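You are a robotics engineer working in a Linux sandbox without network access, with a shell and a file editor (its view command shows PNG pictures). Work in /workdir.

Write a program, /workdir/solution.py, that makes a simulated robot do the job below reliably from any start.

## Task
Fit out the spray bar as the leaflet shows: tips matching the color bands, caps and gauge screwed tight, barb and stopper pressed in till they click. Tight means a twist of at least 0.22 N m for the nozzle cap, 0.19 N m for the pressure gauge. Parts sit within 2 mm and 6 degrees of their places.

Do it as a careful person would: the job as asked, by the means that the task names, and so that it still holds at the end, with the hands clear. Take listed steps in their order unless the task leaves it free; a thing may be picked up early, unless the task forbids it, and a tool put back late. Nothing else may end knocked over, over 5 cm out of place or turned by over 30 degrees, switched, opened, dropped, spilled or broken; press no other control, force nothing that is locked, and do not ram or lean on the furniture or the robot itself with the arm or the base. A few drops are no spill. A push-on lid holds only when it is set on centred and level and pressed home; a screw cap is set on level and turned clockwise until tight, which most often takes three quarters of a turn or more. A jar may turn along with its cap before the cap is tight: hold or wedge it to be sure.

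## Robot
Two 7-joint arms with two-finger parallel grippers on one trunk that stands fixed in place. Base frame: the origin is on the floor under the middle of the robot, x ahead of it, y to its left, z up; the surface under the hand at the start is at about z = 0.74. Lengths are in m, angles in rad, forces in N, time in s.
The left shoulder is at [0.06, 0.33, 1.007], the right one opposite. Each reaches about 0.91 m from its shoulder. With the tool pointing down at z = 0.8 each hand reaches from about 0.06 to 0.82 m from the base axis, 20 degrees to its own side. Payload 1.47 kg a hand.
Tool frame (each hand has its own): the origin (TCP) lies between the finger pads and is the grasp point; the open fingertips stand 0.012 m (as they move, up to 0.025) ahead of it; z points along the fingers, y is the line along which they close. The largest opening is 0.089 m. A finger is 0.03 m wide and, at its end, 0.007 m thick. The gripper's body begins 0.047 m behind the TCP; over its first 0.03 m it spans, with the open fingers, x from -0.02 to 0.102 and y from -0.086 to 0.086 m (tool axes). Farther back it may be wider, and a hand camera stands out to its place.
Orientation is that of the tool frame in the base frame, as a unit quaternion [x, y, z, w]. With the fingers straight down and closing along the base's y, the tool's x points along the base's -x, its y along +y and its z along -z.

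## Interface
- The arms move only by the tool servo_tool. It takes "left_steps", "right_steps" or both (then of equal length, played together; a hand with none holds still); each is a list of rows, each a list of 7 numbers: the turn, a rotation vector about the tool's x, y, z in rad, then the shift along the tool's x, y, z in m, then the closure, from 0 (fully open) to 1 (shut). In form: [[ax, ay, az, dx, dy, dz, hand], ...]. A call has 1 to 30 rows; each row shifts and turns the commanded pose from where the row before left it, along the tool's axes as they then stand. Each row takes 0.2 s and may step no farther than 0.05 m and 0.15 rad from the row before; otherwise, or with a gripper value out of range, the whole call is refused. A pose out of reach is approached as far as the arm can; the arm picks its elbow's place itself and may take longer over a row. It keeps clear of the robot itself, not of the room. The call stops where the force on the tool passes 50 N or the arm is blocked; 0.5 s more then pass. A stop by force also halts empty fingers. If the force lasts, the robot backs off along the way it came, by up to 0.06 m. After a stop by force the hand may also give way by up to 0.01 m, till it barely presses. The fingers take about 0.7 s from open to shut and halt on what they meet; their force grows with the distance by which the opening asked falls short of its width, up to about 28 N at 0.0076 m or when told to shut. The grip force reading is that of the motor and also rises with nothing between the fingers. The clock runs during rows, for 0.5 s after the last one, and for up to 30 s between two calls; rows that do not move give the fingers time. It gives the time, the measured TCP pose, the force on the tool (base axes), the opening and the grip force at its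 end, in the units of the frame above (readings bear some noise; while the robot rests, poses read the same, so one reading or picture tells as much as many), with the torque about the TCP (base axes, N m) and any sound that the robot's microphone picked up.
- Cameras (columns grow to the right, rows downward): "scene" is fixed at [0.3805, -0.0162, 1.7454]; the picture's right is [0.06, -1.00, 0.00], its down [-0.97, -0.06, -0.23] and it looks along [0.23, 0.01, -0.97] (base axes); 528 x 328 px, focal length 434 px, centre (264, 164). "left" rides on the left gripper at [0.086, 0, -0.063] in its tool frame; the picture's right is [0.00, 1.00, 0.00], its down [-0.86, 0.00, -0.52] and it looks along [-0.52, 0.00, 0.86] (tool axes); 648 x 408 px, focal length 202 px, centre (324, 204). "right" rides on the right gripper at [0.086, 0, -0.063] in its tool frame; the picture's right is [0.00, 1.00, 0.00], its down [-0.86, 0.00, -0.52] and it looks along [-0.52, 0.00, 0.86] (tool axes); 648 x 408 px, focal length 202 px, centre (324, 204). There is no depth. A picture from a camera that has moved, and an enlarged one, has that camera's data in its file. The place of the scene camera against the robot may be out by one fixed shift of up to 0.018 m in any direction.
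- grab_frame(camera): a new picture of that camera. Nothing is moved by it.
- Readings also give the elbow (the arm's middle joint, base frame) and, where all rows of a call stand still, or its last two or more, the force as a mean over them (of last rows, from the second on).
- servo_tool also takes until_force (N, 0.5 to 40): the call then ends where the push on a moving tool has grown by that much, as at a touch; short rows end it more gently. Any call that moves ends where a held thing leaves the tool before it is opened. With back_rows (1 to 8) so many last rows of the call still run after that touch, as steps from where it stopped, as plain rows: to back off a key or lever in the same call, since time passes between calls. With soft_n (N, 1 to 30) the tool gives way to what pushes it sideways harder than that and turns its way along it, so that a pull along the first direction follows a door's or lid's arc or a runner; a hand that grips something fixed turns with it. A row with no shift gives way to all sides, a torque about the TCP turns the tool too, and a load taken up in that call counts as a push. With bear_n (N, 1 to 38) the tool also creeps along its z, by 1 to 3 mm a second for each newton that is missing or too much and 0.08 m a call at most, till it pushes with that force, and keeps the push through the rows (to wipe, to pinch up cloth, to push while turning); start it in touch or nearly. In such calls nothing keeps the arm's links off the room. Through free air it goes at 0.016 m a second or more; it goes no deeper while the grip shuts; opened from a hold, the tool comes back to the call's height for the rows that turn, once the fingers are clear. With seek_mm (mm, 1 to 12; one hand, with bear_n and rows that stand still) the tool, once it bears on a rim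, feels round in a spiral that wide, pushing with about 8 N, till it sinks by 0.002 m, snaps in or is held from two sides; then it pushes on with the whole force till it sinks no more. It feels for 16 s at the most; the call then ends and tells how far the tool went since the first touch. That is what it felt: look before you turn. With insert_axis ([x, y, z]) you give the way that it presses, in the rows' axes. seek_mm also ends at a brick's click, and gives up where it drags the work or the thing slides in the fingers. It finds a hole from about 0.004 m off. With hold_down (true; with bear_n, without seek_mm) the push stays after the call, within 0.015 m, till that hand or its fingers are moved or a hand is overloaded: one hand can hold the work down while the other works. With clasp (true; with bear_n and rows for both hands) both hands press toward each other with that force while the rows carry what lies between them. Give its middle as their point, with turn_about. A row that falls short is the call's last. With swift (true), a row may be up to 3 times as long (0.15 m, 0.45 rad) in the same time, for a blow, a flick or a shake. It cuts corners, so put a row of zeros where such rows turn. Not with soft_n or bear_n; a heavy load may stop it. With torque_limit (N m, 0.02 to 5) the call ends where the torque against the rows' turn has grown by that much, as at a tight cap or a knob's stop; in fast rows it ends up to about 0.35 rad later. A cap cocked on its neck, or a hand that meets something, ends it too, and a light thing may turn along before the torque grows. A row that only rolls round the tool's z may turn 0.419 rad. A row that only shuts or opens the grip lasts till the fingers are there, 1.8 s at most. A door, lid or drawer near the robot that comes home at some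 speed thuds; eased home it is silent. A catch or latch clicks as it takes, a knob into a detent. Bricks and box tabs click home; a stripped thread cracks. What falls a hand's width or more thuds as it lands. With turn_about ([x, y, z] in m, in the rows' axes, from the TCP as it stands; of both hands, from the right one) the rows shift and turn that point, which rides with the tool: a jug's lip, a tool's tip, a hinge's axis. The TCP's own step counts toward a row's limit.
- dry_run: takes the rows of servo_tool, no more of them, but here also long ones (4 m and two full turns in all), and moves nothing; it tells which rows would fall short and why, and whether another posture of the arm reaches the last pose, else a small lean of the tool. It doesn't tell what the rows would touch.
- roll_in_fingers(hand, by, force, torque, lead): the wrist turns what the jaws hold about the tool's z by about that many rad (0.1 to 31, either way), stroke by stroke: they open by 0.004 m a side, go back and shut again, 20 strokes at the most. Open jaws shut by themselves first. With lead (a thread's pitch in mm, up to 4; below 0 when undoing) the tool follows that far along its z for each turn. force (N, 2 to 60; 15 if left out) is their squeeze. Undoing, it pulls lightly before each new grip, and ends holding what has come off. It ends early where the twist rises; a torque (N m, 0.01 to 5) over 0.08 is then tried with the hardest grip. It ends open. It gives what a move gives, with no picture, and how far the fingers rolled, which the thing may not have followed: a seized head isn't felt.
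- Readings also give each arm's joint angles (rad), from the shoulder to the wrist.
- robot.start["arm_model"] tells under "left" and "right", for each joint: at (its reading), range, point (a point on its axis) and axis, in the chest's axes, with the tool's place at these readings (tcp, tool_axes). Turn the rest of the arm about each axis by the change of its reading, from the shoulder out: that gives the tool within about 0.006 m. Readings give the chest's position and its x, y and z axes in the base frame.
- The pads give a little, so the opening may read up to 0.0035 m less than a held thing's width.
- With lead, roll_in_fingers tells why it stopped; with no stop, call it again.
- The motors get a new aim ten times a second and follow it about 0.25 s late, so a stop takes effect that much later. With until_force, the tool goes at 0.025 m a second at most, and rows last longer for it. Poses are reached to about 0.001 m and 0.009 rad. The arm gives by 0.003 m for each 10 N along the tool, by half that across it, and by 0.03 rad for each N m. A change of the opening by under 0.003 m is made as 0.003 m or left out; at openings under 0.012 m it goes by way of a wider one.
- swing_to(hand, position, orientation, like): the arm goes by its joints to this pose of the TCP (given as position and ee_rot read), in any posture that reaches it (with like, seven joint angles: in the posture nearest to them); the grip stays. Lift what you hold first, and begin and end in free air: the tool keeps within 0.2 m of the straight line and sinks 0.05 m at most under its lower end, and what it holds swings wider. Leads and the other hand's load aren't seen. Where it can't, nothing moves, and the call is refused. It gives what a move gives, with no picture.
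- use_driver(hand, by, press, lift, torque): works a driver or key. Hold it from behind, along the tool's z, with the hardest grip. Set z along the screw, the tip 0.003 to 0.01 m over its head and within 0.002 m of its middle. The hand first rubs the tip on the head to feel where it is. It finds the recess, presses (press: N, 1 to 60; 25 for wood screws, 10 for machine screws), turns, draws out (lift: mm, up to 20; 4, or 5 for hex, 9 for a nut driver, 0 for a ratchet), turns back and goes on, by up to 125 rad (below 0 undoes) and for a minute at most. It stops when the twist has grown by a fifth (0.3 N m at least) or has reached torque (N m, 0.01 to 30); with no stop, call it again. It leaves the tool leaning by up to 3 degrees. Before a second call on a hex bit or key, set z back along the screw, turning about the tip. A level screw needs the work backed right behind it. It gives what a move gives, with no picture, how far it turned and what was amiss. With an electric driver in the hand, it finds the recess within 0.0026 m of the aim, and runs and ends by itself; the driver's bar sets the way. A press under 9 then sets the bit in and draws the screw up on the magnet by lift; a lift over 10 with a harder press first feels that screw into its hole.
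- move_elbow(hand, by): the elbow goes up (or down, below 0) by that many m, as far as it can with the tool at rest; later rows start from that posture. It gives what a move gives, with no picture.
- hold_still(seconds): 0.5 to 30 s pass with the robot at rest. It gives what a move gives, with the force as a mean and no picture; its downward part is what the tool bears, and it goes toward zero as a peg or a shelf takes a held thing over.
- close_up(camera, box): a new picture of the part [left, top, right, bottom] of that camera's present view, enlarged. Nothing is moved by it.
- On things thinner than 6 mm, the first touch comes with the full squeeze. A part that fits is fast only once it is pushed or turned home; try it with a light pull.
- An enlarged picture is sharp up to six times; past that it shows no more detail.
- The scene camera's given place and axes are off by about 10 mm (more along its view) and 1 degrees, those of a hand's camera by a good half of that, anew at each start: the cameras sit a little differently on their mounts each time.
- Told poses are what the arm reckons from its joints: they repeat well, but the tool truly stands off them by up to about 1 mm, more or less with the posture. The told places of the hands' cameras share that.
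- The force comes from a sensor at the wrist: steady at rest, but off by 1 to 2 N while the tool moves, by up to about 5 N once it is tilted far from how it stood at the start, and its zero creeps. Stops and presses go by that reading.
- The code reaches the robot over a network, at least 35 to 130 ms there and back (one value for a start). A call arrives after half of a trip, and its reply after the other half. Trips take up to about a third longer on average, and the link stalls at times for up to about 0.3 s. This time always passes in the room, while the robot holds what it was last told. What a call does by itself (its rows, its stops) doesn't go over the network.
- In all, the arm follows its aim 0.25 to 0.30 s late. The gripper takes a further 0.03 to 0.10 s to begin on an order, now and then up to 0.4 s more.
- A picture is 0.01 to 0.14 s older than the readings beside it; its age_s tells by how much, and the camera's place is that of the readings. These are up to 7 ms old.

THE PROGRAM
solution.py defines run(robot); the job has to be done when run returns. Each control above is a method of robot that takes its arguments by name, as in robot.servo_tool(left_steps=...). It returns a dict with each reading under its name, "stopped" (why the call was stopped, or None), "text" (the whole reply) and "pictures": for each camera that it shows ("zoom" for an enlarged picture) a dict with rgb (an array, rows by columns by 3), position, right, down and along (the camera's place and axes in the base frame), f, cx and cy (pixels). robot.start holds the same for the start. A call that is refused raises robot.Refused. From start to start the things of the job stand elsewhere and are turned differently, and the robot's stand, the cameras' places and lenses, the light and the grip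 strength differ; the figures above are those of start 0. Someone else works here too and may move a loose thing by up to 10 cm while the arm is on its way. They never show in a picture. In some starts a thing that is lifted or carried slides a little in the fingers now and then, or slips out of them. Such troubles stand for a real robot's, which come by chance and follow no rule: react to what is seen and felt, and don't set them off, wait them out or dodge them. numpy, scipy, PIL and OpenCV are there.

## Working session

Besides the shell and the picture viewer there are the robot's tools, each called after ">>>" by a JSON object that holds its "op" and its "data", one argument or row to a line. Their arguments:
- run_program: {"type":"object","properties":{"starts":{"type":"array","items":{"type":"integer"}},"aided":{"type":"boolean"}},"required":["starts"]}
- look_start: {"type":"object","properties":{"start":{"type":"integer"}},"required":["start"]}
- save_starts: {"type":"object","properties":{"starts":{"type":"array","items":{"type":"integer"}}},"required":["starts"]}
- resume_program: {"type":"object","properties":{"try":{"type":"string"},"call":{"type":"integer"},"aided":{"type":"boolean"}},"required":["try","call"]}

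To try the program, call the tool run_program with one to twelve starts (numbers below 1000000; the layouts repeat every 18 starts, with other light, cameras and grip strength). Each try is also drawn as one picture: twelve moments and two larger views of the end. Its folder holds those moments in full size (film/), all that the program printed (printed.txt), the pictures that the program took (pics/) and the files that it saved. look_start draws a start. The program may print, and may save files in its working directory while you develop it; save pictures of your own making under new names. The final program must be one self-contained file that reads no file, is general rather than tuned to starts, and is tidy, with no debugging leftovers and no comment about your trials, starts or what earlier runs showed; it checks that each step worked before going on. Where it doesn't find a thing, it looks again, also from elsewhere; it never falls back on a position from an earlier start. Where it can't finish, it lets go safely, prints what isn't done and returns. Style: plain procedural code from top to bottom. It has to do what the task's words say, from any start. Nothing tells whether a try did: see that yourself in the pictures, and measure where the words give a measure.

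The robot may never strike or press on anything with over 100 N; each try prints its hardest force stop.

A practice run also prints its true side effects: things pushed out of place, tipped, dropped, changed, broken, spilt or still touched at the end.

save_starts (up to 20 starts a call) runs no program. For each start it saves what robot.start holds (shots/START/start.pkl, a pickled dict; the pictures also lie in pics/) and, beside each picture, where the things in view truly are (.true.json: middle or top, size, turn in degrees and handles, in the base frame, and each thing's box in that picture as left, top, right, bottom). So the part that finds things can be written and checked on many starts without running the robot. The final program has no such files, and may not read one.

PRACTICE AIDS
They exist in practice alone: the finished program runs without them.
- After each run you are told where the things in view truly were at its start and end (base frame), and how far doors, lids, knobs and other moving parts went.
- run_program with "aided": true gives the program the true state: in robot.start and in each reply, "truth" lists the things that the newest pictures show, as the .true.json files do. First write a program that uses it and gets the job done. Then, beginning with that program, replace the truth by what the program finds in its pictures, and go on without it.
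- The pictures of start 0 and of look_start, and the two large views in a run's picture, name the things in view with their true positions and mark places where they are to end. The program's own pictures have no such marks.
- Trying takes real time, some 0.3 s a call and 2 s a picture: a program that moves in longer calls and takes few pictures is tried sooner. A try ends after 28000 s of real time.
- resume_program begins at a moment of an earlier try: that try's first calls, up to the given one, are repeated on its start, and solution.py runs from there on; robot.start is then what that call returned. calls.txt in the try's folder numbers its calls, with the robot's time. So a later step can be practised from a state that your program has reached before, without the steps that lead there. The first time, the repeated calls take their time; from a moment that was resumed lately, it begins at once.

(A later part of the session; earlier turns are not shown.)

```bash
cd /workdir; cat dev/src/a_base.py
```

```text
"""Fit out the spray bar: strainers, gaskets, tips, caps, gauge, then barb and stopper.

Every part is found and measured with the hand cameras.  The bar may stand beyond the reach of an
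upright tool, so the hands work leaning outward, camera on top, and hold the parts at that slant.
A tool pose is a place, a heading (where the camera side points) and a lean; the jaws close level.
Lengths are in metres and angles in radians, except where a name or a comment says mm.
"""
import cv2
import numpy as np
from scipy.ndimage import gaussian_filter1d, map_coordinates, maximum_filter1d
from scipy.optimize import linear_sum_assignment
from scipy.spatial.transform import Rotation

MM = 0.001
DEG = np.pi / 180
UP = np.array([0.0, 0.0, 1.0])
TABLE = 0.74
TRAVEL_Z = 0.91
SIDE = {"left": 1, "right": -1}
OTHER = {"left": "right", "right": "left"}
FULL_OPEN = 0.0888
CAMERA_PLACE = np.array([0.086, 0.0, -0.063])
CAMERA_AXES = np.array([[0.0, -0.856, -0.517], [1.0, 0.0, 0.0], [0.0, -0.517, 0.856]])

arms = {}       # per hand: commanded pose, jaw closure, camera calibration
world = {}      # the robot, its last readings, and what has been seen of the table


class Trouble(Exception):
    """A step did not work out; the text says how."""


MISHAPS = (Trouble, ValueError, cv2.error)      # the last two come from pictures that make no sense


# ---------------------------------------------------------------- geometry

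def unit(v):
    return v / np.linalg.norm(v, axis=-1, keepdims=True)


def level(heading):
    return np.array([np.cos(heading), np.sin(heading), 0.0])


def wrap(angle):
    return (angle + np.pi) % (2 * np.pi) - np.pi


def across(a, b):
    """Distance between two places, seen from above."""
    return float(np.hypot(a[0] - b[0], a[1] - b[1]))


def tool_axes(heading, lean):
    x = np.cos(lean) * level(heading) + np.sin(lean) * UP
    z = np.sin(lean) * level(heading) - np.cos(lean) * UP
    return np.column_stack([x, np.cross(z, x), z])


def shoulder(hand):
    return np.array([0.06, 0.33 * SIDE[hand], 1.007])


def outward(hand, place):
    """Heading from the shoulder to a place."""
    way = place - shoulder(hand)
    return float(np.arctan2(way[1], way[0]))


def fingertip(opening):
    """How far the fingertips stand ahead of the TCP; they swing on links of 55 mm."""
    return np.sqrt(0.055 ** 2 - (opening / 2 - 0.009) ** 2) - 0.0299


# ---------------------------------------------------------------- motion

def ask(control, **arguments):
    try:
        reply = getattr(world["robot"], control)(**arguments)
    except world["robot"].Refused as refusal:
        raise Trouble("%s was refused: %s" % (control, refusal)) from refusal
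    if "left_position" in reply:
        world["readings"] = reply
        world["heard"] += reply.get("heard") or ""
    return reply


def reading(hand, name):
    return np.array(world["readings"][hand + "_" + name])


def tool_pose(hand):
    place = reading(hand, "position") - UP * arms[hand]["height error"]
    return place, Rotation.from_quat(reading(hand, "ee_rot")).as_matrix()


def opening(hand):
    return float(reading(hand, "gripper_width"))


def take_stock(hand):
    """Take the measured pose as the one that the tool is aimed at."""
    arm = arms[hand]
    arm["place"], arm["axes"] = tool_pose(hand)
    x, y, z = arm["axes"].T
    heading = arm["aim"][1] + wrap(np.arctan2(y[0], -y[1]) - arm["aim"][1])
    arm["aim"] = arm["place"], heading, float(np.arctan2(x[2], -z[2]))


def leg(start, end, stride=0.035, turn=0.12):
    """Poses along a straight way between two poses, eased at both ends."""
    span = max(np.linalg.norm(end[0] - start[0]) / stride, np.hypot(end[1] - start[1], end[2] - start[2]) / turn)
    count = max(1, int(np.ceil(span)))
    pace = np.ones(count) if count < 2 else np.r_[0.5, np.ones(count - 1), 0.5]
    return [tuple(a + share * (b - a) for a, b in zip(start, end)) for share in np.cumsum(pace) / pace.sum()]


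def aim(hand):
    return arms[hand]["aim"]


def rows_for(hand, poses):
    place, axes = arms[hand]["place"], arms[hand]["axes"]
    rows = []
    for next_place, heading, lean in poses:
        next_axes = tool_axes(heading, lean)
        turn = Rotation.from_matrix(axes.T @ next_axes).as_rotvec()
        rows.append(np.r_[turn, axes.T @ (next_place - place), arms[hand]["closure"]].tolist())
        place, axes = next_place, next_axes
    return rows


def follow(hand, poses, free=True, **options):
    """Play the poses; returns why the robot stopped short, or None.

    Rows are steps from the robot's own aim, which is not told.  While the tool is free, each
    measured pose improves the estimate of it.
    """
    arm = arms[hand]
    for first in range(0, len(poses), 30):
        batch = poses[first:first + 30]
        reply = ask("servo_tool", **{hand + "_steps": rows_for(hand, batch)}, **options)
        place, axes = batch[-1][0], tool_axes(*batch[-1][1:])
        trust = free * min(1.0, 0.4 + len(batch) / 25)
        measured, measured_axes = tool_pose(hand)
        turn = Rotation.from_matrix(axes.T @ measured_axes).as_rotvec()
        arm.update(aim=batch[-1], place=place + trust * (measured - place),
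                   axes=axes @ Rotation.from_rotvec(0.4 * free * turn).as_matrix())
        if reply["stopped"]:
            take_stock(hand)
            return reply["stopped"]
    return None


def off_pose(hand):
    """Whether the tool stands clearly off its aim."""
    place, axes = tool_pose(hand)
    turn = Rotation.from_matrix(axes.T @ tool_axes(*aim(hand)[1:])).magnitude()
    return np.linalg.norm(place - aim(hand)[0]) > 5 * MM or turn > 2 * DEG


def wrist_places(hand, places, axes):
    """Where the wrist's middle is for these tool poses."""
    along = axes[..., 2]
    flange = places - 0.247 * along
    back = shoulder(hand) - flange
    return flange + 0.076 * unit(back - along * (back * along).sum(-1, keepdims=True))


def stretch(hand, places, axes):
    """Distance from shoulder to wrist; the arm is straight at 0.649."""
    return np.linalg.norm(wrist_places(hand, places, axes) - shoulder(hand), axis=-1)


def within_reach(hand, pose):
    """The pose, moved toward the shoulder or away from it till the arm is neither straight nor folded up."""
    place, heading, lean = pose
    while stretch(hand, place, tool_axes(heading, lean)) > 0.638:
        place = place - 0.003 * level(outward(hand, place))
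    while stretch(hand, place, tool_axes(heading, lean)) < 0.24:
        place = place + 0.003 * level(outward(hand, place))
    return place, heading, lean


def unwound(hand, pose):
    """The same pose with its heading counted so that the wrist is twisted least."""
    straight = outward(hand, pose[0])
    return pose[0], straight + wrap(pose[1] - straight), pose[2]


def raised(pose, by):
    return pose[0] + UP * by, pose[1], pose[2]


def orbit(pose, centre, by):
    """The pose turned about an upright line."""
    return centre + Rotation.from_rotvec(UP * by).apply(pose[0] - centre), pose[1] + by, pose[2]


def twisted(hand):
    """Whether the arm has wound itself out of its plain posture."""
    joints = reading(hand, "joint angles")
    return (np.abs(joints[[2, 4]]) > 1.3).any() or joints[5] < -0.2 or abs(reading(hand, "elbow")[1]) > 0.45


def in_steps(hand, poses):
    """The way from the present aim through some poses, in steps that the arm can take."""
    return [step for a, b in zip([aim(hand)] + poses, poses)
            for step in (leg(a, b, 0.025) if np.linalg.norm(a[0] - b[0]) > 0.04 or np.ptp([a[1:], b[1:]], 0).max() > 0.1 else [b])]


def in_reach(hand, poses, further):
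    """Whether the arm, going on from its present posture, gets through the poses and then the further ones."""
    steps = in_steps(hand, poses)
    steps = steps[::-int(np.ceil(len(steps) / (30 - len(further))))][::-1]
    reply = ask("dry_run", **{hand + "_steps": rows_for(hand, steps + list(further))})
    if "every row is in reach" not in reply["text"]:
        note("DRY", len(steps), len(further), reply["text"][:150], reading(hand, "joint angles"))
    return "every row is in reach" in reply["text"]


def go_along(hand, poses):
    """Move through poses in free air; returns whether the tool has reached the last."""
    stopped = follow(hand, in_steps(hand, poses))
    if stopped:
        raise Trouble("the %s arm stopped on its way: %s" % (hand, stopped))
    arrived = not off_pose(hand)
    if not arrived:
        note("SHORT", (tool_pose(hand)[0] - aim(hand)[0]) / MM, reading(hand, "joint angles"))
        take_stock(hand)
    return arrived


def high_way(hand, end):
    """Poses straight up and then across, above everything."""
    top = raised(aim(hand), max(0, TRAVEL_Z - aim(hand)[0][2]))
    return [top] + [within_reach(hand, step) for step in leg(top, end, 0.03, 0.095)[:-1]] + [end]


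def gate(hand, pose):
    """A pose near the given one that is high and open enough for the arm to swing by its joints."""
    place, heading, lean = pose
    farther = 0.35 * max(0, np.sin(lean) - 0.5)
    x, y, _ = shoulder(hand) + level(outward(hand, place)) * (np.clip(across(place, shoulder(hand)), 0.42, 0.54) + farther)
    return within_reach(hand, (np.array([x, np.clip(y, -0.38, 0.38), max(1.0 - farther / 3, place[2])]), heading, max(0, lean)))


def swing(hand, pose):
    """Swing the arm into its plain posture, elbow up, at that pose; returns whether it found a way."""
    place, heading, lean = pose
    bearing = outward(hand, place)
    plain = [-SIDE[hand] * bearing, 0.1, 0.0, 1.8, 0.0, 1.0, SIDE[hand] * (heading - bearing)]
    try:
        ask("swing_to", hand=hand, position=place.tolist(), like=plain,
            orientation=Rotation.from_matrix(tool_axes(heading, lean)).as_quat().tolist())
    except Trouble as refusal:
        note("REFUSED", str(refusal)[:40], reading(hand, "joint angles"))
        return False
    arms[hand]["aim"] = pose
    take_stock(hand)
    return True


def swing_toward(hand, pose):
    """Rise and swing over to the neighbourhood of a pose; a badly wound arm goes by way of other poses."""
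    place, heading, lean = aim(hand)
    others = [(np.array([x, y * SIDE[hand], z]), 0.0, 10 * DEG)
              for x, y, z in ((0.58, 0.3, 1.03), (0.58, 0.05, 1.03), (0.45, 0.2, 1.12), (0.62, 0.2, 1.12))]
    for turn in ((heading, lean), (outward(hand, place), 50 * DEG), (heading, 30 * DEG), (heading, 0.0)):
        go_along(hand, high_way(hand, gate(hand, (place, *turn))))
        note("gate", np.degrees(turn), reading(hand, "joint angles")) if twisted(hand) else None
        if swing(hand, gate(hand, pose)):
            return
        if any(swing(hand, other) for other in [aim(hand)] + others):
            swing(hand, gate(hand, pose))
            return


def travel(hand, pose, further=()):
    """Go to a pose or to the place over it, in a posture from which the further poses are in reach as well."""
    end = unwound(hand, raised(pose, max(0, TRAVEL_Z - pose[0][2])))
    for attempt in range(3):
        if attempt or twisted(hand) or across(aim(hand)[0], end[0]) > 0.2 or not in_reach(hand, high_way(hand, end), further):
            swing_toward(hand, end)
        if go_along(hand, high_way(hand, end)):
            return
    raise Trouble("the %s arm does not reach its pose" % hand)


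def creep(hand, place, force=5.0, slow=4 * MM):
    """Move straight to a place, the last bit slowly, and stop at a touch; returns whether one came."""
    start, (_, heading, lean) = arms[hand]["place"], aim(hand)
    length = np.linalg.norm(place - start) + 1e-9
    way, fast = (place - start) / length, max(0, length - slow)
    marks = np.r_[np.linspace(0, fast, int(np.ceil(fast / (5 * MM))) + 1)[1:],
                  np.linspace(fast, length, int(np.ceil((length - fast) / MM)) + 1)[1:]]
    stopped = follow(hand, [(start + way * mark, heading, lean) for mark in marks], free=force < 6, until_force=force)
    if stopped and "force" not in stopped:
        raise Trouble("the %s arm stopped on its way: %s" % (hand, stopped))
    if stopped:
        reached = start + way * ((tool_pose(hand)[0] - start) @ way)
        arms[hand].update(place=reached, axes=tool_axes(heading, lean), aim=(reached, heading, lean))
    return bool(stopped)


def move_upright(hand, height, force=5.0, slow=4 * MM):
    return creep(hand, np.r_[aim(hand)[0][:2], height], force, slow)


def press(hand, force, seconds, **options):
    """Press straight down with that force and ease off again; returns the height reached under the load."""
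    heading, lean = aim(hand)[1:]
    heights = []
    for push, time, ways in ((force, seconds, options), (2.0, 0.8 + force / 30, {"soft_n": 3.0})):
        rows = [[0.0] * 6 + [arms[hand]["closure"]]] * round(time / 0.2)
        before = world["readings"]["clock"]
        reply = ask("servo_tool", **{hand + "_steps": rows}, bear_n=push, insert_axis=(-tool_pose(hand)[1][2]).tolist(), **ways)
        heights.append(tool_pose(hand)[0][2])
        note("bear", push, ways, round(reply["clock"] - before, 1), (tool_pose(hand)[0] - aim(hand)[0]) / MM, reading(hand, "wrist_force"), opening(hand) / MM, reply.get("heard") or "", (reply["stopped"] or "")[:90])
    take_stock(hand)
    arms[hand]["aim"] = aim(hand)[0], heading, lean
    return heights[0]


def glide(hand, *poses, stride=0.01):
    """Move through some poses in free air."""
    stopped = follow(hand, [step for a, b in zip((aim(hand),) + poses, poses) for step in leg(a, b, stride)])
    if stopped:
        raise Trouble("the %s arm stopped on its way: %s" % (hand, stopped))


def settle(hand, pose, within=0.4 * MM, tries=4):
    """Go to a pose close by, and nudge the tool till it reads that near it."""
    place, heading, lean = pose
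    for attempt in range(tries):
        nudge = 0.25 * DEG * np.array([np.cos(2.4 * attempt), np.sin(2.4 * attempt)]) * (attempt > 0)
        glide(hand, (place, heading + nudge[0], lean + nudge[1]))
        miss = place - tool_pose(hand)[0]
        if np.hypot(*miss[:2]) < within * (1 + attempt / tries) and abs(miss[2]) < 2.5 * within:
            return
    if off_pose(hand):
        raise Trouble("the %s arm does not reach its pose" % hand)


def set_jaws(hand, gap):
    """Open or shut the jaws to that gap; returns the opening reached."""
    arms[hand]["closure"] = float(np.clip(1 - gap / FULL_OPEN, 0, 1))
    ask("servo_tool", **{hand + "_steps": [[0.0] * 6 + [arms[hand]["closure"]]]})
    return opening(hand)


def park(hand):
    travel(hand, (np.array([0.42, 0.50 * SIDE[hand], 1.0]), 20 * DEG * SIDE[hand], 10 * DEG))


# ---------------------------------------------------------------- pictures

def take_view(hand, box):
    """An enlarged picture from a hand camera, with the camera's calibrated pose."""
    picture = ask("close_up", camera=hand, box=[int(round(side)) for side in box])["pictures"]["zoom"]
    place, axes = tool_pose(hand)
    arm = arms[hand]
    return {"rgb": picture["rgb"].astype(np.float32), "f": picture["f"],
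            "centre": np.array([picture["cx"], picture["cy"]]), "hand": hand,
            "eye": place + axes @ arm["eye"], "axes": axes @ arm["eye_axes"],
            "tool": (place, axes), "opening": opening(hand)}


def project(view, points):
    local = (points - view["eye"]) @ view["axes"]
    return view["centre"] + view["f"] * local[..., :2] / local[..., 2:]


def on_plane(view, pixels, height):
    """Where the sight lines through these pixels meet a level plane."""
    flat = (np.asarray(pixels, float) - view["centre"]) / view["f"]
    rays = np.concatenate([flat, np.ones_like(flat[..., :1])], -1) @ view["axes"].T
    return view["eye"] + rays * (height - view["eye"][2]) / np.minimum(rays[..., 2:], -1e-3)


def view_of(hand, point, zoom):
    """A picture enlarged around a point of the room."""
    place, axes = tool_pose(hand)
    lens = arms[hand]["lens"]
    local = ((point - place) @ axes - arms[hand]["eye"]) @ arms[hand]["eye_axes"]
    half = lens["size"] / 2 / zoom
    middle = np.clip(lens["centre"] + lens["f"] * local[:2] / local[2], half, lens["size"] - half)
    return take_view(hand, np.r_[middle - half, middle + half])


def sample(image, pixels):
    return map_coordinates(image, [pixels[..., 1] - 0.5, pixels[..., 0] - 0.5], order=1, mode="nearest")


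def in_picture(view, pixels, border):
    return ((pixels > border) & (pixels < np.array(view["rgb"].shape[1::-1]) - border)).all(-1)


def find_edges(image, pixels, normals, reach):
    """Along each normal, the offset and the steepness of the image's steepest fall."""
    offsets = np.arange(-reach - 3, reach + 3.01, 0.5)
    profiles = sample(image, pixels[:, None] + offsets[:, None] * normals[:, None])
    fall = -2 * gaussian_filter1d(profiles, 2.0, axis=1, order=1)[:, 5:-5]
    best = fall[:, 1:-1].argmax(1) + 1
    before, peak, after = (fall[np.arange(len(best)), best + k] for k in (-1, 0, 1))
    fine = np.clip(0.5 * (before - after) / np.minimum(before - 2 * peak + after, -1e-9), -1, 1)
    return offsets[5:-5][best] + 0.5 * fine, peak * ((peak >= before) & (peak >= after))


def edge_equations(view, image, points, normals, pivot, reach, least):
    """How a shift and a turn about the pivot move an outline toward the picture's edges.

    Returns one row of six factors (pixels per metre and per radian) and one miss in pixels for
    each outline point that has an edge within reach.
    """
    pixels = project(view, points)
    misses, steepness = find_edges(image, pixels, normals, reach)
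    local = (points - view["eye"]) @ view["axes"]
    pull = np.column_stack([normals, -(normals * local[:, :2]).sum(1) / local[:, 2]])
    pull = (pull * view["f"] / local[:, 2:]) @ view["axes"].T
    good = (steepness > least) & in_picture(view, pixels, 4)
    return np.column_stack([pull, np.cross(points - pivot, pull)])[good], misses[good]


def robust_step(rows, misses, prior_rows, prior_misses, scale):
    """Least squares that lets stray edges go; the prior rows come in units of their spread."""
    step = np.zeros(rows.shape[1])
    for spread in (4 * scale, 2 * scale, scale, scale, scale):
        weights = 1 / (1 + ((misses - rows @ step) / spread) ** 2)
        step = np.linalg.solve((rows.T * weights) @ rows + prior_rows.T @ prior_rows,
                               (rows.T * weights) @ misses + prior_rows.T @ prior_misses)
    return step


# ---------------------------------------------------------------- camera calibration

def finger_outline(view):
    """Points on the finger edges that a hand's camera sees, and their normals in the picture."""
    face, tip = view["opening"] / 2, fingertip(view["opening"])
    lines = []
    for side in (-1, 1):
        lines += [((x, side * face, tip - 0.75 * MM), (1, 0, 0), (0, -side, 0))
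                  for x in np.linspace(-10, 10, 14) * MM]
        lines += [((-14.7 * MM, side * face, tip - back), (0, 0, 1), (0, -side, 0))
                  for back in np.linspace(5, 32, 18) * MM]
        lines += [((14.8 * MM, side * (face + out), tip - 0.9 * MM), (0, 1, 0), (0, 0, 1))
                  for out in np.linspace(2.5, 5.2, 6) * MM]
        lines += [((15.7 * MM, side * (face + 6.8 * MM), tip - back), (0, 0, 1), (0, side, 0))
                  for back in np.linspace(5, 18, 12) * MM if face > 30 * MM]
    points, tangents, outwards = (np.array(column, float) for column in zip(*lines))
    pixels = project(view, points)
    along = project(view, points + 0.1 * MM * tangents) - pixels
    normals = unit(np.column_stack([along[:, 1], -along[:, 0]]))
    side = np.sign(((project(view, points + 0.1 * MM * outwards) - pixels) * normals).sum(1))
    return points, normals * side[:, None]


def calibrate(hand):
    """Find how the camera sits on the hand from its view of the hand's own fingers."""
    views = []
    for gap, boxes in ((0.02, [(243, 204, 405, 306)]), (FULL_OPEN, [(170, 220, 332, 322), (316, 220, 478, 322)])):
        set_jaws(hand, gap)
        views += [take_view(hand, box) for box in boxes]
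    eye, axes = CAMERA_PLACE, unit(CAMERA_AXES.T).T
    pivot = np.array([0.0, 0.0, 0.015])
    for reach in (70, 50, 30, 16, 8, 4, 3, 3):
        found = []
        for view in views:
            view = dict(view, eye=eye, axes=axes)
            darkness = -view["rgb"][..., 2] / np.percentile(view["rgb"][..., 2], 75)
            found.append(edge_equations(view, darkness, *finger_outline(view), pivot, reach, 0.06))
        rows, misses = (np.concatenate(column) for column in zip(*found))
        steady = np.diag([1 / 0.01] * 3 + [1 / (0.1 * DEG if reach > 20 else 2 * DEG)] * 3) * max(1, reach / 4)
        step = robust_step(rows, misses, steady, np.zeros(6), max(0.4, reach / 12))
        back = Rotation.from_rotvec(-step[3:]).as_matrix()
        eye, axes = pivot + back @ (eye - pivot - step[:3]), back @ axes
    arms[hand].update(eye=eye, eye_axes=axes)
    return np.sum(np.abs(misses) < 1.5) > 100
```

```bash
cd /workdir; sed -n 1,360p dev/src/e_job.py
```

```text
# ---------------------------------------------------------------- taking and carrying

def in_the_hand(hand):
    """The held part's pose in the room."""
    (place, axes), held = tool_pose(hand), arms[hand]["held"]
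    return {"kind": held["kind"], "foot": place + axes @ held["foot"], "axes": axes @ held["axes"]}


def against_the_hand(hand, part):
    """A part's pose in the tool frame."""
    place, axes = tool_pose(hand)
    return {"kind": part["kind"], "foot": (part["foot"] - place) @ axes, "axes": axes.T @ part["axes"]}


def holding(hand):
    held = arms[hand]["held"]
    return held is not None and held["width"] - 2.2 * MM < opening(hand) < held["width"] + 4 * MM


def gripping(hand):
    """Whether the held part is still between the jaws, however it may have slid."""
    return arms[hand]["held"] is not None and opening(hand) > FULL_OPEN * (1 - arms[hand]["closure"]) + 2 * MM


def jaw_gap(hand):
    return round(opening(hand) if arms[hand]["held"] else FULL_OPEN * (1 - arms[hand]["closure"]), 3)


def load(hand):
    """The pieces of the held part in the tool frame."""
    return solid(arms[hand]["held"]) if arms[hand]["held"] else []


def sag(hand):
    """How much lower than reckoned the load may hang: a part that is not held squarely can swing down."""
    held = arms[hand]["held"]
    return 0.04 if held and (held["loose"] or not holding(hand)) else 0.0


def clear_heights(hand, poses, margin, room):
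    """For each pose, the height of the tool at which the hand and its load clear what stands under them."""
    points = np.concatenate(list(gripper_points(jaw_gap(hand))) + load(hand))
    maps = height_maps((poses[0][0] + poses[-1][0]) / 2, obstacles(None))
    return np.array([place[2] + room + sag(hand) - room_under(maps, margin, place + points @ tool_axes(heading, lean).T)
                     for place, heading, lean in poses])


def in_the_clear(hand, start, end):
    """Both poses, raised to one height at which the hand and its load clear all between them."""
    height = max(start[0][2], end[0][2], *clear_heights(hand, [start] + leg(start, end, 0.008), 2, 4 * MM))
    return [raised(pose, height - pose[0][2]) for pose in (start, end)]


def off_the_bar(poses):
    """The same way bent so that it runs over the open table and leaves and meets the bar steeply."""
    bar = world["bar"]
    front = -bar["axes"][:, 0] * np.sign(bar["axes"][0, 0])
    out, along = (np.array([(pose[0] - bar["foot"]) @ way for pose in poses]) for way in (front, bar["axes"][:, 1]))
    least = np.minimum(0.12, np.min([out[end] + 2 * np.abs(along - along[end]) for end in (0, -1)], 0))
    return [(place + front * more, heading, lean) for (place, heading, lean), more in zip(poses, np.maximum(0, least - out))]


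def skim(hand, end, further):
    """Move over to a pose, or to the place above it, as low as is safe; returns whether the arm could."""
    poses = [aim(hand)] + leg(aim(hand), end, 0.015, 0.08)
    poses = off_the_bar(poses) if arms[hand]["held"] else poses
    poses[1:-1] = [within_reach(hand, pose) for pose in poses[1:-1]]
    least = [TABLE + 0.03 + finger_drop(lean, 0.025) for _, _, lean in poses]
    heights = maximum_filter1d(np.maximum(least, clear_heights(hand, poses, 3, 0.012)), 5)
    heights[[0, -1]] = np.maximum(heights[[0, -1]], (poses[0][0][2], end[0][2]))
    apart = np.abs(np.subtract.outer(range(len(poses)), range(len(poses))))
    heights = (heights - 0.02 * apart).max(1)
    poses = [raised(pose, height - pose[0][2]) for pose, height in zip(poses, heights)]
    return in_reach(hand, poses, further) and go_along(hand, poses)


def stand_back(hand, pose, target, size):
    """The pose drawn back so that the camera sees a target past the fingers, from as straight above as it can."""
    place, heading, lean = pose
    axes, ahead = tool_axes(heading, lean), level(heading)
    eye, near = place + axes @ CAMERA_PLACE, place + np.concatenate(gripper_pieces(jaw_gap(hand))[:2] + load(hand)) @ axes.T
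    drop = eye[2] - target[2]
    shadows = eye + (near - eye) * drop / np.maximum(0.02, eye[2] - near[:, 2:])
    wanted = max((shadows @ ahead).max() + size, eye @ ahead - drop * np.tan(max(0, 6 * DEG - lean)))
    return within_reach(hand, (place - ahead * min(0.1, wanted - target @ ahead), heading, lean))


def come_down(hand, pose, *further):
    """Go to a pose in free air, the last part straight down and ready for a touch; loads are carried low.

    The arm has to arrive in a posture from which it reaches the further poses too.
    """
    low = arms[hand]["held"] or across(aim(hand)[0], pose[0]) < 0.12 and not twisted(hand)
    if not (low and skim(hand, unwound(hand, pose), (pose, *further))):
        travel(hand, pose, (pose, *further))
    if not in_reach(hand, [pose], further):
        swing_toward(hand, unwound(hand, pose))
        travel(hand, pose)
    if move_upright(hand, pose[0][2], 6.0, 0):
        raise Trouble("the %s hand met something on its way down" % hand)


def feel_the_table(hand):
    """Touch the bare table lightly, to learn by how much the arm misjudges its height."""
    put_to_work(hand)
    arms[hand]["closure"], lean = 0.75, 30 * DEG
    for spot in free_spots():
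        touch = np.r_[spot, TABLE + finger_drop(lean, fingertip(jaw_gap(hand)))]
        try:
            come_down(hand, raised((touch, outward(hand, touch), lean), 0.01), (touch, outward(hand, touch), lean))
            felt = move_upright(hand, touch[2] - 6 * MM, 4.0, 0.016)
        except Trouble:
            continue
        error = tool_pose(hand)[0][2] - finger_drop(lean, fingertip(opening(hand))) - TABLE
        note("TABLE", hand, felt, error / MM, spot / MM)
        glide(hand, raised(aim(hand), 0.03))
        if felt and abs(error) < 3.8 * MM:
            arms[hand]["height error"] += error
            take_stock(hand)
            return


def grasp(part, plan, *further):
    """Look at a part once more from close by, and shut the fingers on it as planned."""
    hand, grip, kind = plan["hand"], plan["grip"], part["kind"]
    arms[hand]["closure"] = 1 - (grip["width"] + JAW_ROOM) / FULL_OPEN
    pick = unwound(hand, plan["pick"])
    corner, size = pick[0][2] - finger_drop(pick[2], grip["tip"]), np.ptp(np.concatenate(solid(part))[:, :2], axis=0).max()
    above = raised(pick, max(0.02, TABLE + 0.045 - corner))
    lookout = stand_back(hand, (*above[:2], max(above[2], -10 * DEG)), middle(part), size / 2 + 4 * MM)
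    lookout, above = in_the_clear(hand, lookout, above)
    come_down(hand, lookout, above, pick, *further)
    seen = fit(view_of(hand, middle(part), 3 if size > 0.025 else 4.5), part, ON_A_FLOOR, (4, 2, 1, 0.6))
    note("hover", kind, (middle(seen) - middle(part)) / MM, seen["match"])
    if seen["match"] < 0.3 or across(middle(seen), middle(part)) > 5 * MM:
        raise Trouble("the %s is not where it was seen" % kind)
    turn = wrap(stances(seen)[0][0] - stances(part)[0][0])
    pick = orbit((pick[0] + seen["foot"] - part["foot"], *pick[1:]), seen["foot"], turn)
    settle(hand, raised(pick, above[0][2] - pick[0][2]), 0.6 * MM, 3)
    on_the_floor = corner < floor_at(middle(part)) + MM and kind == "gasket"
    touched = move_upright(hand, pick[0][2] - 4 * MM * on_the_floor, 4.0, 4 * MM + 4 * MM * on_the_floor)
    note("down", touched, (tool_pose(hand)[0] - pick[0]) / MM, reading(hand, "wrist_force"))
    if touched and tool_pose(hand)[0][2] > pick[0][2] + 2.5 * MM:
        raise Trouble("the fingers met something beside the " + kind)
    if not touched and not on_the_floor:
        settle(hand, pick, 0.7 * MM, 3)
    width = set_jaws(hand, grip["width"] - 4.5 * MM if kind == "gasket" else 0)
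    note("shut", width / MM, reading(hand, "grasp_force"), reading(hand, "wrist_force"))
    if not (0.4 * grip["width"] if "loose" in grip else grip["width"] - 2.5 * MM) < width < grip["width"] + 2.5 * MM:
        raise Trouble("the jaws did not shut on the " + kind)
    held = against_the_hand(hand, seen)
    if "loose" not in grip:
        axis = unit(held["axes"][:, 2] * (1, 0, 1))
        held.update(foot=held["foot"] * (1, 0, 1), axes=np.column_stack([np.cross((0, 1, 0), axis), (0, 1, 0), axis]))
    arms[hand]["held"] = dict(held, width=width, loose="loose" in grip)


def pick_up(part, plan):
    """Grip a part and lift it; a stance that fails is shunned from then on."""
    hand = plan["hand"]
    put_to_work(hand)
    try:
        grasp(part, plan)
        world["parts"] = [other for other in world["parts"] if other is not part]
        glide(hand, raised(aim(hand), 0.02), stride=0.005)
        if not holding(hand):
            raise Trouble("the %s did not come up with the fingers" % part["kind"])
    except Trouble:
        arms[hand]["failed"].append(plan["pick"])
        part["close"] = False
        raise


def see_held(hand):
    """Measure how the part lies in the fingers; its height and tilt change only if it has clearly slid."""
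    part, (_, heading, _) = in_the_hand(hand), aim(hand)
    size = radius_of(part["kind"])
    view = view_of(hand, middle(part), 2.5 if size > 0.0125 else 3.5 if size > 0.01 else 5)
    sideways = level(heading + np.pi / 2)
    flat = [shift(level(heading), 0.004), shift(sideways, 0.002)]
    still = fit(view, part, flat, (3, 1.5, 0.8, 0.4))
    slid = fit(view, part, flat + [shift(UP, 0.005), twist(sideways, 8 * DEG)], (5, 3, 1.5, 0.8, 0.4))
    tilt = (slid["axes"][:, 2] - part["axes"][:, 2]) @ level(heading)
    note("held", part["kind"], ((still["foot"] - part["foot"]) @ tool_axes(heading, 0) / MM)[:2], still["match"], "slid", (slid["foot"] - part["foot"]) @ tool_axes(heading, 0) * (1, 1, -1) / MM, np.degrees(tilt), slid["match"], opening(hand) / MM)
    clearly = still["match"] < 0.4 or abs(slid["foot"][2] - part["foot"][2]) > 4.5 * MM or abs(tilt) > 8 * DEG
    seen = slid if clearly and slid["match"] > max(0.55, still["match"] + 0.22) else still
    if not holding(hand):
        raise Trouble("the %s has slipped out" % part["kind"])
    if seen["match"] > 0.4:
        arms[hand]["held"].update(against_the_hand(hand, seen))
    return seen["match"] > 0.4


def upright_over(hand, foot, heading):
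    """The tool pose that holds the part upright with its foot at that place."""
    held = arms[hand]["held"]
    lean = np.arctan2(held["axes"][0, 2], -held["axes"][2, 2])
    return foot - tool_axes(heading, lean) @ held["foot"], heading, lean


def let_go(hand):
    """Open the jaws till they squeeze nothing, and rise."""
    for _ in range(3):
        set_jaws(hand, min(FULL_OPEN, opening(hand) + JAW_ROOM))
        if reading(hand, "grasp_force") < 5:
            break
    arms[hand]["held"] = None
    clear = raised(aim(hand), 0.03)
    if follow(hand, leg(aim(hand), clear, 0.008)):
        glide(hand, clear)


def set_down(hand, rest, put):
    """Leave the held part on the table, to be looked at anew."""
    come_down(hand, raised(put, 0.025 + sag(hand)), put)
    if not sag(hand) and rest["axes"][2, 2] > 0.99 and rest["kind"] in ("strainer", "gauge", "barb", "stopper") and put[2] > -15 * DEG:
        see_held(hand)
        glide(hand, upright_over(hand, in_the_hand(hand)["foot"], aim(hand)[1]))
    move_upright(hand, aim(hand)[0][2] - (np.concatenate(solid(in_the_hand(hand)))[:, 2].min() - TABLE) - 6 * MM, 3.0, 12 * MM)
    note("set", (in_the_hand(hand)["foot"] - rest["foot"]) / MM, reading(hand, "wrist_force"))
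    world["parts"].append(dict(rest, agreed=1.0, close=False))
    let_go(hand)


# ---------------------------------------------------------------- putting parts into ports

# The bare rim and bore of a port look somewhat like these parts, which therefore have to match better.
LOOKALIKES = {"barb": 0.68, "strainer": 0.5, "cap": 0.45, "gauge": 0.4}


def see_port(view, port):
    """Find a port's bore, darker or more coloured than its rim, or the tip in it; the known bar is moved to match."""
    rim = covered(view, placed(port, [drum(0, 0, 13)])) & ~covered(view, placed(port, [drum(0, 0, 9.5)]))
    off = tones(view) - np.median(tones(view)[rim], 0)
    view["bore"] = view["bore", ] = (np.hypot(off[..., 0], off[..., 1]) - off[..., 2] - 0.05) / 0.5
    mark = port["holds"][2] if len(port["holds"]) > 2 else port
    tries = [fit(view, dict(mark, foot=mark["foot"] + start), ON_A_FLOOR[:2], (2.5, 1.5, 0.8, 0.4))
             for start in np.r_[RING[:1] * 0, RING[::6] * 2.5 * MM]]
    seen = max(tries, key=lambda seen: seen["match"])
    moved = seen["foot"] - mark["foot"]
    note("port", mark["kind"], (moved / MM)[:2], seen["match"])
    if seen["match"] > 0.35:
        for thing in [world["bar"]] + world["ports"] + [part for other in world["ports"] for part in other["holds"]]:
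            thing["foot"] = thing["foot"] + moved


def stroke_ends(port, plan):
    """The tool poses in which a screwing stroke ends and begins."""
    return [orbit(plan["put"], port["foot"], heading - plan["put"][1]) for heading in plan["stroke"][::-1]]


def present(hand, port, plan):
    """Hold the part next to its port, measure both from the one pose, and bring it over the port.

    A part that does not show as it should is gripped anew, twice at most; after that the feel decides.
    """
    over = UP * (0.022 if arms[hand]["held"]["kind"] == "cap" else 0.008)
    pose = unwound(hand, upright_over(hand, port["foot"] + over, plan["put"][1]))
    lookout, above = in_the_clear(hand, stand_back(hand, pose, port["foot"], 14 * MM), pose)
    ends = stroke_ends(port, plan) if arms[hand]["held"]["kind"] in SCREWED else ()
    come_down(hand, lookout, above, plan["put"], *ends)
    if not see_held(hand) and world["askew"] < 2:
        world["askew"] += 1
        raise Trouble("the %s sits askew in the fingers" % arms[hand]["held"]["kind"])
    see_port(view_of(hand, port["foot"], 6), port)
    pose = upright_over(hand, port["foot"] + over, aim(hand)[1])
    if abs(pose[2] - lookout[2]) > 12 * DEG:
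        raise Trouble("the %s has turned in the fingers" % arms[hand]["held"]["kind"])
    glide(hand, raised(pose, max(0, above[0][2] - pose[0][2])))
    settle(hand, pose)


def depth_in(hand, port):
    return port["foot"][2] - in_the_hand(hand)["foot"][2]


def finger_room(hand, port):
    """How far the fingers' lowest corner is over a port's rim."""
    return tool_pose(hand)[0][2] - finger_drop(aim(hand)[2], fingertip(opening(hand))) - port["foot"][2]


def feed(hand, port, enough, depth, force):
    """Lower the held part into the port; where it stops short of deep enough, press and then feel round for the way in."""
    start, kind = aim(hand), arms[hand]["held"]["kind"]
    for offset in np.r_[RING[:1] * 0, RING[::12] * 3 * MM]:
        if offset.any():
            glide(hand, raised(aim(hand), 3 * MM))
            settle(hand, (np.r_[(start[0] + offset)[:2], aim(hand)[0][2]], *start[1:]), 0.6 * MM, 1)
        touched = move_upright(hand, aim(hand)[0][2] - depth + depth_in(hand, port), 4.0, depth + 4 * MM)
        note("feed", offset[:2] / MM, touched, depth_in(hand, port) / MM, finger_room(hand, port) / MM, (in_the_hand(hand)["foot"] - port["foot"])[:2] / MM, reading(hand, "wrist_force"))
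        for attempt in range(4):
            before = depth_in(hand, port)
            if not holding(hand):
                raise Trouble("the %s has slipped out" % kind)
            if across(in_the_hand(hand)["foot"], port["foot"]) > 8 * MM:
                break
            if before > enough:
                return
            press(hand, force, 1.4, **({"seek_mm": 4} if attempt else {}))
            note("sought", depth_in(hand, port) / MM, finger_room(hand, port) / MM, (in_the_hand(hand)["foot"] - port["foot"])[:2] / MM)
            if attempt and depth_in(hand, port) < min(enough, before + MM):
                break
    raise Trouble("the %s does not go into its port" % kind)


def put_in(hand, port):
    """Put the held part into its port as far as the fingers allow, and let it go."""
    kind = arms[hand]["held"]["kind"]
    depth, room = seat_of(kind)[0], finger_room(hand, port) + depth_in(hand, port)
    if kind == "strainer":
        feed(hand, port, min(15 * MM, room - 3 * MM), min(depth, room) - 1.5 * MM, 8.0)
    elif kind == "gasket":
        move_upright(hand, aim(hand)[0][2] - finger_room(hand, port) - 4 * MM, 4.0, 0.016)
        note("lay", finger_room(hand, port) / MM)
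        if finger_room(hand, port) > 2.5 * MM:
            press(hand, 8.0, 1.4)
        if finger_room(hand, port) > 4 * MM or not holding(hand):
            raise Trouble("the gasket does not come down on its port")
    elif port["kind"] == "nozzle":
        feed(hand, port, depth - 0.9 * MM, depth + 4 * MM, 12.0)
    else:
        feed(hand, port, 5 * MM, depth, 10.0)
    let_go(hand)


def seated(port, kind):
    return {"kind": kind, "foot": port["foot"] - UP * seat_of(kind)[0], "axes": np.eye(3)}


def top_of(kind):
    """How far a seated part stands over its port's rim."""
    return max(piece[:, 2].max() for piece in KINDS[kind][1] + KINDS[kind][2]) - seat_of(kind)[0]


def look_into(port, kind):
    """Whether a look from straight above shows the part upright in its port."""
    top = port["foot"] + UP * max(0, top_of(kind))
    hand, pose = plan_tamping(port, top[2] - port["foot"][2] + 0.018)
    put_to_work(hand)
    arms[hand]["closure"] = 0.75
    come_down(hand, in_the_clear(hand, stand_back(hand, pose, top, radius_of(kind) + 4 * MM), pose)[0])
    view, part = view_of(hand, top, 6 if radius_of(kind) < 0.015 else 4), seated(port, kind)
    seen = fit(view, part, [shift((1, 0, 0), 0.002), shift((0, 1, 0), 0.002), shift(UP, 0.002)], (3, 2, 1, 0.6, 0.4))
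    note("sits", kind, (seen["foot"] - part["foot"]) / MM, seen["match"])
    return seen["match"] > LOOKALIKES.get(kind, 0.25) and across(seen["foot"], part["foot"]) < 3 * MM


def tamp(port, kind, force, aside=0.0):
    """Press on a part in its port with the edge of the shut fingertips.

    Returns how far over its seat it stays, or None if it is not felt there.
    """
    hand, pose = plan_tamping(port, top_of(kind))
    put_to_work(hand)
    pose = unwound(hand, (pose[0] + level(pose[1]) * aside, *pose[1:]))
    above = raised(pose, 0.012 - min(0, top_of(kind)))
    come_down(hand, above, pose)
    set_jaws(hand, 0)
```

```bash
cd /workdir; sed -n 360,700p dev/src/e_job.py; cat dev/src/z_log.py
```

```text
    set_jaws(hand, 0)
    settle(hand, above, 0.6 * MM, 2)
    felt = move_upright(hand, pose[0][2] - (3 if kind == "gasket" else 8) * MM, 4.0, 15 * MM) or kind == "gasket"
    first = tool_pose(hand)[0][2] - pose[0][2]
    over = press(hand, force, 2.4, soft_n=3.0) - pose[0][2] if felt else None
    note("tamp", first / MM, felt and over / MM, (tool_pose(hand)[0] - pose[0])[:2] / MM, np.degrees(pose[1:]), world["heard"])
    glide(hand, raised(aim(hand), 0.015))
    return over


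def press_home(port, kind):
    """Seat a gasket, or press the barb or the stopper till it clicks; returns whether the part was there."""
    for force, aside in ((25.0, 0), (38.0, 0), (38.0, 2.5 * MM), (38.0, -2.5 * MM)):
        over = tamp(port, kind, force, aside)
        if over is None:
            return False
        if over < 1.2 * MM if kind == "gasket" else "snap" in world["heard"]:
            return True
    raise Trouble("the %s does not go home" % kind)


def confirm(port, kind):
    """Check that a part is in its port, and press it home if it is a push fit; returns whether it is there."""
    port["holds"].append(seated(port, kind))
    if look_into(port, kind) and (kind not in PRESSED or press_home(port, kind)):
        return True
    port["holds"].pop()
    return False


# ---------------------------------------------------------------- screwing

PITCH = 1.45 * MM / (2 * np.pi)
# Per kind: the twist to reach, in N m, and the least turn after which it may come.
THREADS = {"cap": (0.33, 250 * DEG), "gauge": (0.3, 800 * DEG)}


def twist_on(hand, port):
    """The torque about a port's axis that the wrist reads, counterclockwise from above."""
    lever = tool_pose(hand)[0] - port["foot"]
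    return (reading(hand, "wrist_torque") + np.cross(lever, reading(hand, "wrist_force")))[2]


def as_measured(hand):
    """The pose in which the tool stands, and so the one in which it pushes least."""
    place, axes = tool_pose(hand)
    return place, aim(hand)[1] + wrap(np.arctan2(axes[0, 1], -axes[1, 1]) - aim(hand)[1]), aim(hand)[2]


def turn_clockwise(hand, port, angle, press):
    """Swing the tool about a port's axis, following the thread; returns whether the twist rose on the way."""
    start = raised(as_measured(hand), -press)
    turns = -np.linspace(0, angle, int(angle / 0.1) + 2)[1:]
    poses = [raised(orbit(start, port["foot"], turn), turn * PITCH) for turn in turns]
    return any(follow(hand, poses[first:first + 7], free=False, torque_limit=0.2) for first in range(0, len(poses), 7))


def pull_tight(hand, port, wanted):
    """Turn on in small steps while the twist rises, till it is the wanted one; returns whether it got there."""
    slack, twists = twist_on(hand, port), []
    for step in range(14):
        follow(hand, [orbit(aim(hand), port["foot"], -2 * DEG)] * 2, free=False)
        twist = twist_on(hand, port) - slack
        twists.append(twist)
        if twist > wanted or step > 1 and twist < 0.08:
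            break
    note("pull", np.array(twists) * 100)
    return twist > wanted


def regrip(hand, port, home, heading):
    """Swing the open jaws round the part to that heading and shut them again."""
    pose = raised(orbit(home, port["foot"], heading - home[1]), -max(0, port["turned"]) * PITCH)
    turns = np.linspace(aim(hand)[1] - heading, 0, int(abs(aim(hand)[1] - heading) / 0.12) + 2)[1:]
    follow(hand, [orbit(pose, port["foot"], turn) for turn in turns])
    settle(hand, pose, MM, 1)
    set_jaws(hand, 0)
    if not holding(hand):
        raise Trouble("the %s is no longer on its port" % arms[hand]["held"]["kind"])


def unscrew(hand, port, home, stroke):
    """Turn a part back off its thread; ends holding it."""
    while port["turned"] > -0.5:
        set_jaws(hand, arms[hand]["held"]["width"] + 9 * MM)
        regrip(hand, port, home, stroke[1])
        start, turns = as_measured(hand), np.linspace(0, stroke[0] - stroke[1], 24)[1:]
        follow(hand, [raised(orbit(start, port["foot"], turn), turn * PITCH) for turn in turns], free=False)
        port["turned"] -= turns[-1]


def screw_in(hand, port, plan):
    """Set the held cap or gauge on its thread and turn it clockwise, stroke by stroke, till it is tight."""
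    kind, width = arms[hand]["held"]["kind"], arms[hand]["held"]["width"]
    wanted, least_turn = THREADS[kind]
    feed(hand, port, 6 * MM if kind == "cap" else 4 * MM, seat_of(kind)[0] + MM, 10.0)
    home, most_turn = raised(aim(hand), port["turned"] * PITCH), port["turned"] + least_turn + 4 * np.pi
    stroke = np.array(plan["stroke"]) + home[1] - plan["put"][1]
    while port["turned"] < most_turn:
        start, tight = aim(hand)[1], False
        while not tight and aim(hand)[1] > stroke[1] + 5 * DEG:
            if turn_clockwise(hand, port, aim(hand)[1] - stroke[1], 2.5 * MM * (port["turned"] < np.pi)):
                tight = pull_tight(hand, port, wanted)
        port["turned"] += start - aim(hand)[1]
        loaded = twist_on(hand, port)
        force = reading(hand, "wrist_force")
        set_jaws(hand, width + 9 * MM)
        note("turn", np.degrees(port["turned"]), (tool_pose(hand)[0] - home[0])[2] / MM, depth_in(hand, port) / MM, force, loaded - twist_on(hand, port), tight, world["heard"])
        if tight and loaded - twist_on(hand, port) > 0.85 * wanted:
            if port["turned"] > least_turn:
                port["holds"].append(seated(port, kind))
                return let_go(hand)
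            unscrew(hand, port, home, stroke)
            raise Trouble("the %s was cocked on its thread" % kind)
        regrip(hand, port, home, stroke[0])
    raise Trouble("the %s does not get tight" % kind)


def screw_on(port, kind):
    """Take hold of a cap or gauge that already stands on its port, and screw it tight."""
    part = seated(port, kind)
    part["foot"] = part["foot"] + UP * 3 * MM
    plan = plan_fitting(part, port)
    if not plan:
        raise Trouble("the %s cannot be gripped on its port" % kind)
    hand, plan["pick"] = plan["hand"], raised(plan["put"], 3 * MM)
    arms[hand]["failed"].append(plan["put"])
    port["holds"].append(part)
    put_to_work(hand)
    grasp(part, plan, *stroke_ends(port, plan))
    port["holds"].pop()
    screw_in(hand, port, plan)


# ---------------------------------------------------------------- the job

def best_plan(kind, port):
    """The known part of that kind that is best taken next, and the plan to fit it or to move it to a better place."""
    parts = sorted((part for part in world["parts"] if part["kind"] == kind), key=lambda part: -part["agreed"])[:missing(kind)]
    parts.sort(key=lambda part: (middle(part) - port["foot"]) @ (port["foot"] - world["ports"][6]["foot"]), reverse=True)
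    choices = []
    for part in parts:
        choices.append((part, plan_fitting(part, port) or {"cost": np.inf}))
        if choices[-1][1]["cost"] < 4:
            break
    part, plan = min(choices, key=lambda choice: choice[1]["cost"], default=(None, {}))
    if part is None or not part.get("close") or plan["cost"] < 4:
        return part, plan
    for part, _ in sorted(choices, key=lambda choice: choice[0] is not part):
        relay = plan_relay(part, port) or plan_pinch(part)
        if relay and relay["cost"] + 0.5 < plan["cost"]:
            return part, relay
        if "hand" in plan:
            break
    return part, plan


def rethink(kind):
    """Where too many parts of another kind are seen, take the likeliest for one of this kind; returns whether there is one."""
    kinds = [part["kind"] for part in world["parts"]]
    doubts = [(part["worth"] - rival["worth"], number, rival) for number, part in enumerate(world["parts"])
              if part.get("close") and kinds.count(part["kind"]) > missing(part["kind"])
              for rival in part["rivals"] if rival["kind"] == kind != part["kind"]]
    lead, number, rival = min(doubts, key=lambda doubt: doubt[0], default=(np.inf, None, None))
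    if lead < 0.2:
        world["parts"][number] = dict(rival, close=True, rivals=[])
    return lead < 0.2


def choose(kind, port):
    """A closely seen part of that kind with its plan, or None after the table has been searched from all sides.

    From afar, parts of one colour may be taken for each other, so these get a close look as well.
    """
    for shift in SURVEYS + (None,):
        for _ in range(8):
            part, plan = best_plan(kind, port)
            if part and part.get("close") and "hand" in plan:
                return part, plan
            doubtful = [other for other in [part] * bool(part) + world["parts"]
                        if not other.get("close") and KINDS[other["kind"]][0] == KINDS[kind][0]]
            if doubtful:
                look_closely(hand_for(middle(doubtful[0]), plan.get("hand", world["at work"])), doubtful[0])
            elif part or not rethink(kind):
                break
        note("TROUBLE none", kind, part and middle(part))
        if shift:
            look_again(shift, port["foot"])
    return None


def make_safe():
    """Put down what the hand still holds, unless that is fast in a port, and raise the open hand.

    Returns whether it has put a part down.
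    """
    hand = world["at work"]
    ask("hold_still", seconds=1.0)
    take_stock(hand)
    for spot in free_spots() if gripping(hand) else ():
        try:
            if move_upright(hand, aim(hand)[0][2] + 0.02, 9.0, 0.02):
                break
            part = in_the_hand(hand)
            move = np.r_[spot - middle(part)[:2], TABLE - np.concatenate(solid(part))[:, 2].min()]
            turn = outward(hand, np.r_[spot, 0]) - aim(hand)[1]
            set_down(hand, dict(part, foot=part["foot"] + move), orbit((aim(hand)[0] + move, *aim(hand)[1:]), np.r_[spot, 0], turn))
            return True
        except Trouble as trouble:
            note("TROUBLE safe", trouble)
            take_stock(hand)
            if not gripping(hand):
                break
    if gripping(hand):
        move_upright(hand, TABLE, 3.0)
    let_go(hand)
    return False


def bring(kind, port):
    """Take a part of that kind to its port, by way of the table where one grip will not do, and put it in.

    Returns whether there was such a part to be had.
    """
    for _ in range(5):
        choice = choose(kind, port)
        if not choice:
            return False
        part, plan = choice
        hand = plan["hand"]
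        note("PLAN", kind, middle(part)[:2] / MM, round(np.degrees(np.arccos(part["axes"][2, 2].clip(-1, 1)))), "relay" * ("rest" in plan), hand, plan["cost"], np.degrees([plan["pick"][1], plan["pick"][2], plan["put"][1], plan["put"][2]]), plan["grip"].get("lowest", 0) / MM, plan["grip"].get("ahead", 0) / MM, plan["grip"].get("cover", 0.0))
        pick_up(part, plan)
        if "rest" in plan:
            set_down(hand, plan["rest"], unwound(hand, plan["put"]))
            continue
        present(hand, port, plan)
        if kind in SCREWED:
            port["turned"] = 0.0
            screw_in(hand, port, plan)
        else:
            put_in(hand, port)
        return True
    raise Trouble("the %s cannot be brought into a good pose" % kind)


def recover(kind, port):
    """After a mishap, free the hand and find the part; if it is in its port, finish it there and return True."""
    spot = tool_pose(world["at work"])[0]
    if make_safe():
        return False
    if kind in SCREWED and look_into(port, kind):
        screw_on(port, kind)
        return True
    if kind not in SCREWED and confirm(port, kind):
        return True
    look_again(SURVEYS[0], spot)
    return False


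def fit_part(kind, port):
    """Fit one part and check it, trying again after a mishap; returns whether it is fitted."""
    world.update(heard="", askew=0)
    for attempt in range(10):
        try:
            if attempt and recover(kind, port):
                return True
            if not bring(kind, port):
                print("No %s was found within reach." % kind)
                return False
            if kind in SCREWED or confirm(port, kind):
                return True
            note("TROUBLE", "not in its port:", kind)
        except MISHAPS as trouble:
            note("TROUBLE", trouble, tool_pose(world["at work"])[0])
            port["holds"] = [part for part in port["holds"] if part["kind"] != kind]
    return False


def begin(robot):
    world.update({"robot": robot, "readings": robot.start, "at work": None, "heard": ""})
    for hand in SIDE:
        lens = robot.start["pictures"][hand]
        arms[hand] = {"aim": (None, -np.pi * SIDE[hand], 0.0), "closure": 0.0, "held": None, "failed": [],
                      "eye": CAMERA_PLACE, "eye_axes": CAMERA_AXES, "calibrated": False, "height error": 0.0,
                      "lens": {"f": lens["f"], "centre": np.array([lens["cx"], lens["cy"]]), "size": np.array(lens["rgb"].shape[1::-1])}}
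        take_stock(hand)
    put_to_work("left")
    take_in_the_table()
    for hand in (world["at work"], OTHER[world["at work"]]):
        feel_the_table(hand)


def do_the_job():
    """Fit the parts in the leaflet's order, up to the first that cannot be fitted."""
    for kind, port in steps():
        if is_fitted(kind, port):
            continue
        checkpoint(tag=kind)
        if not fit_part(kind, port):
            return


def withdraw():
    """Leave both hands empty and clear of the work."""
    for hand in (world["at work"], OTHER[world["at work"]]):
        for _ in range(2):
            try:
                if arms[hand]["held"]:
                    make_safe()
                park(hand)
                break
            except Trouble:
                take_stock(hand)


def run(robot):
    try:
        begin(robot)
        do_the_job()
    except MISHAPS as trouble:
        print("Stopped:", trouble)
    withdraw()
    undone = [kind for kind, port in steps() if not is_fitted(kind, port)] if "ports" in world else ["all parts"]
    print("Not fitted: " + ", ".join(undone) if undone else "All parts are fitted.")


# ================= DEV ONLY =================
import pickle as _pk, time as _time, traceback as _tb, base64 as _b64, zlib as _zl, copy as _cp
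_LOG=[]; _VIEWS=[]; _NP=[0]; _NOTES=[]; _CHK={}
def note(*a):
    _NOTES.append(' '.join(str(x) for x in ['%4.0f'%world['readings']['clock'],len(_LOG)]+[(np.round(x,2 if np.ndim(x)==0 else 1)+0.0).tolist() if isinstance(x,(float,np.ndarray,np.floating)) else x for x in a]))
    if a[0]=='TROUBLE': print(_NOTES[-1][:90].replace('TROUBLE ',''))
def checkpoint(**extra):
    _CHK[len(_LOG)]=_pk.dumps(({k:v for k,v in world.items() if k not in('robot','readings','grips','skins')},arms,extra))
def restore(robot):
    w,a,extra=_pk.loads(_zl.decompress(_b64.b64decode(_STATE)))
    [x.setdefault("height error",0.0) for x in a.values()]
    world.update(w); arms.update(a); world.update(robot=robot,readings=robot.start)
    return extra
_ask=ask
def ask(control, **a):
    try: r=_ask(control, **a)
    except Exception as e:
        _LOG.append((control,a,{'text':'REFUSED '+str(e),'_pics':{}})); raise
    rec={k:v for k,v in r.items() if k not in('pictures',)}
    rec['_pics']={c:{k:v for k,v in p.items() if k!='rgb'} for c,p in (r.get('pictures') or {}).items()}
    if rec['_pics']: rec['_n']=_NP[0]; _NP[0]+=1
    _LOG.append((control,a,rec)); return r
_take_view=take_view
def take_view(hand, box):
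    v=_take_view(hand, box)
    import sys
    f=sys._getframe(1); names=[]
    while f and len(names)<4: names.append(f.f_code.co_name); f=f.f_back
    v['n']=_NP[0]-1
    _VIEWS.append(dict({k:x for k,x in v.items() if k!='rgb'},call=len(_LOG),stack=names))
    return v
def _dump(robot):
    st={k:v for k,v in robot.start.items() if k!='pictures'}
    st['pictures']={c:{k:v for k,v in p.items() if k!='rgb'} for c,p in (robot.start.get('pictures') or {}).items()}
    _pk.dump(dict(log=_LOG,views=_VIEWS,start=st,notes=_NOTES,arms=arms,chk=_CHK),open('log.pkl','wb')); open('notes.txt','w').write('\n'.join(_NOTES)+'\n')
_run=run
def run(robot):
    try: _run(robot)
    except Exception: _NOTES.append(_tb.format_exc()); print('CRASH',_tb.format_exc()[-100:])
    finally: _dump(robot)
```

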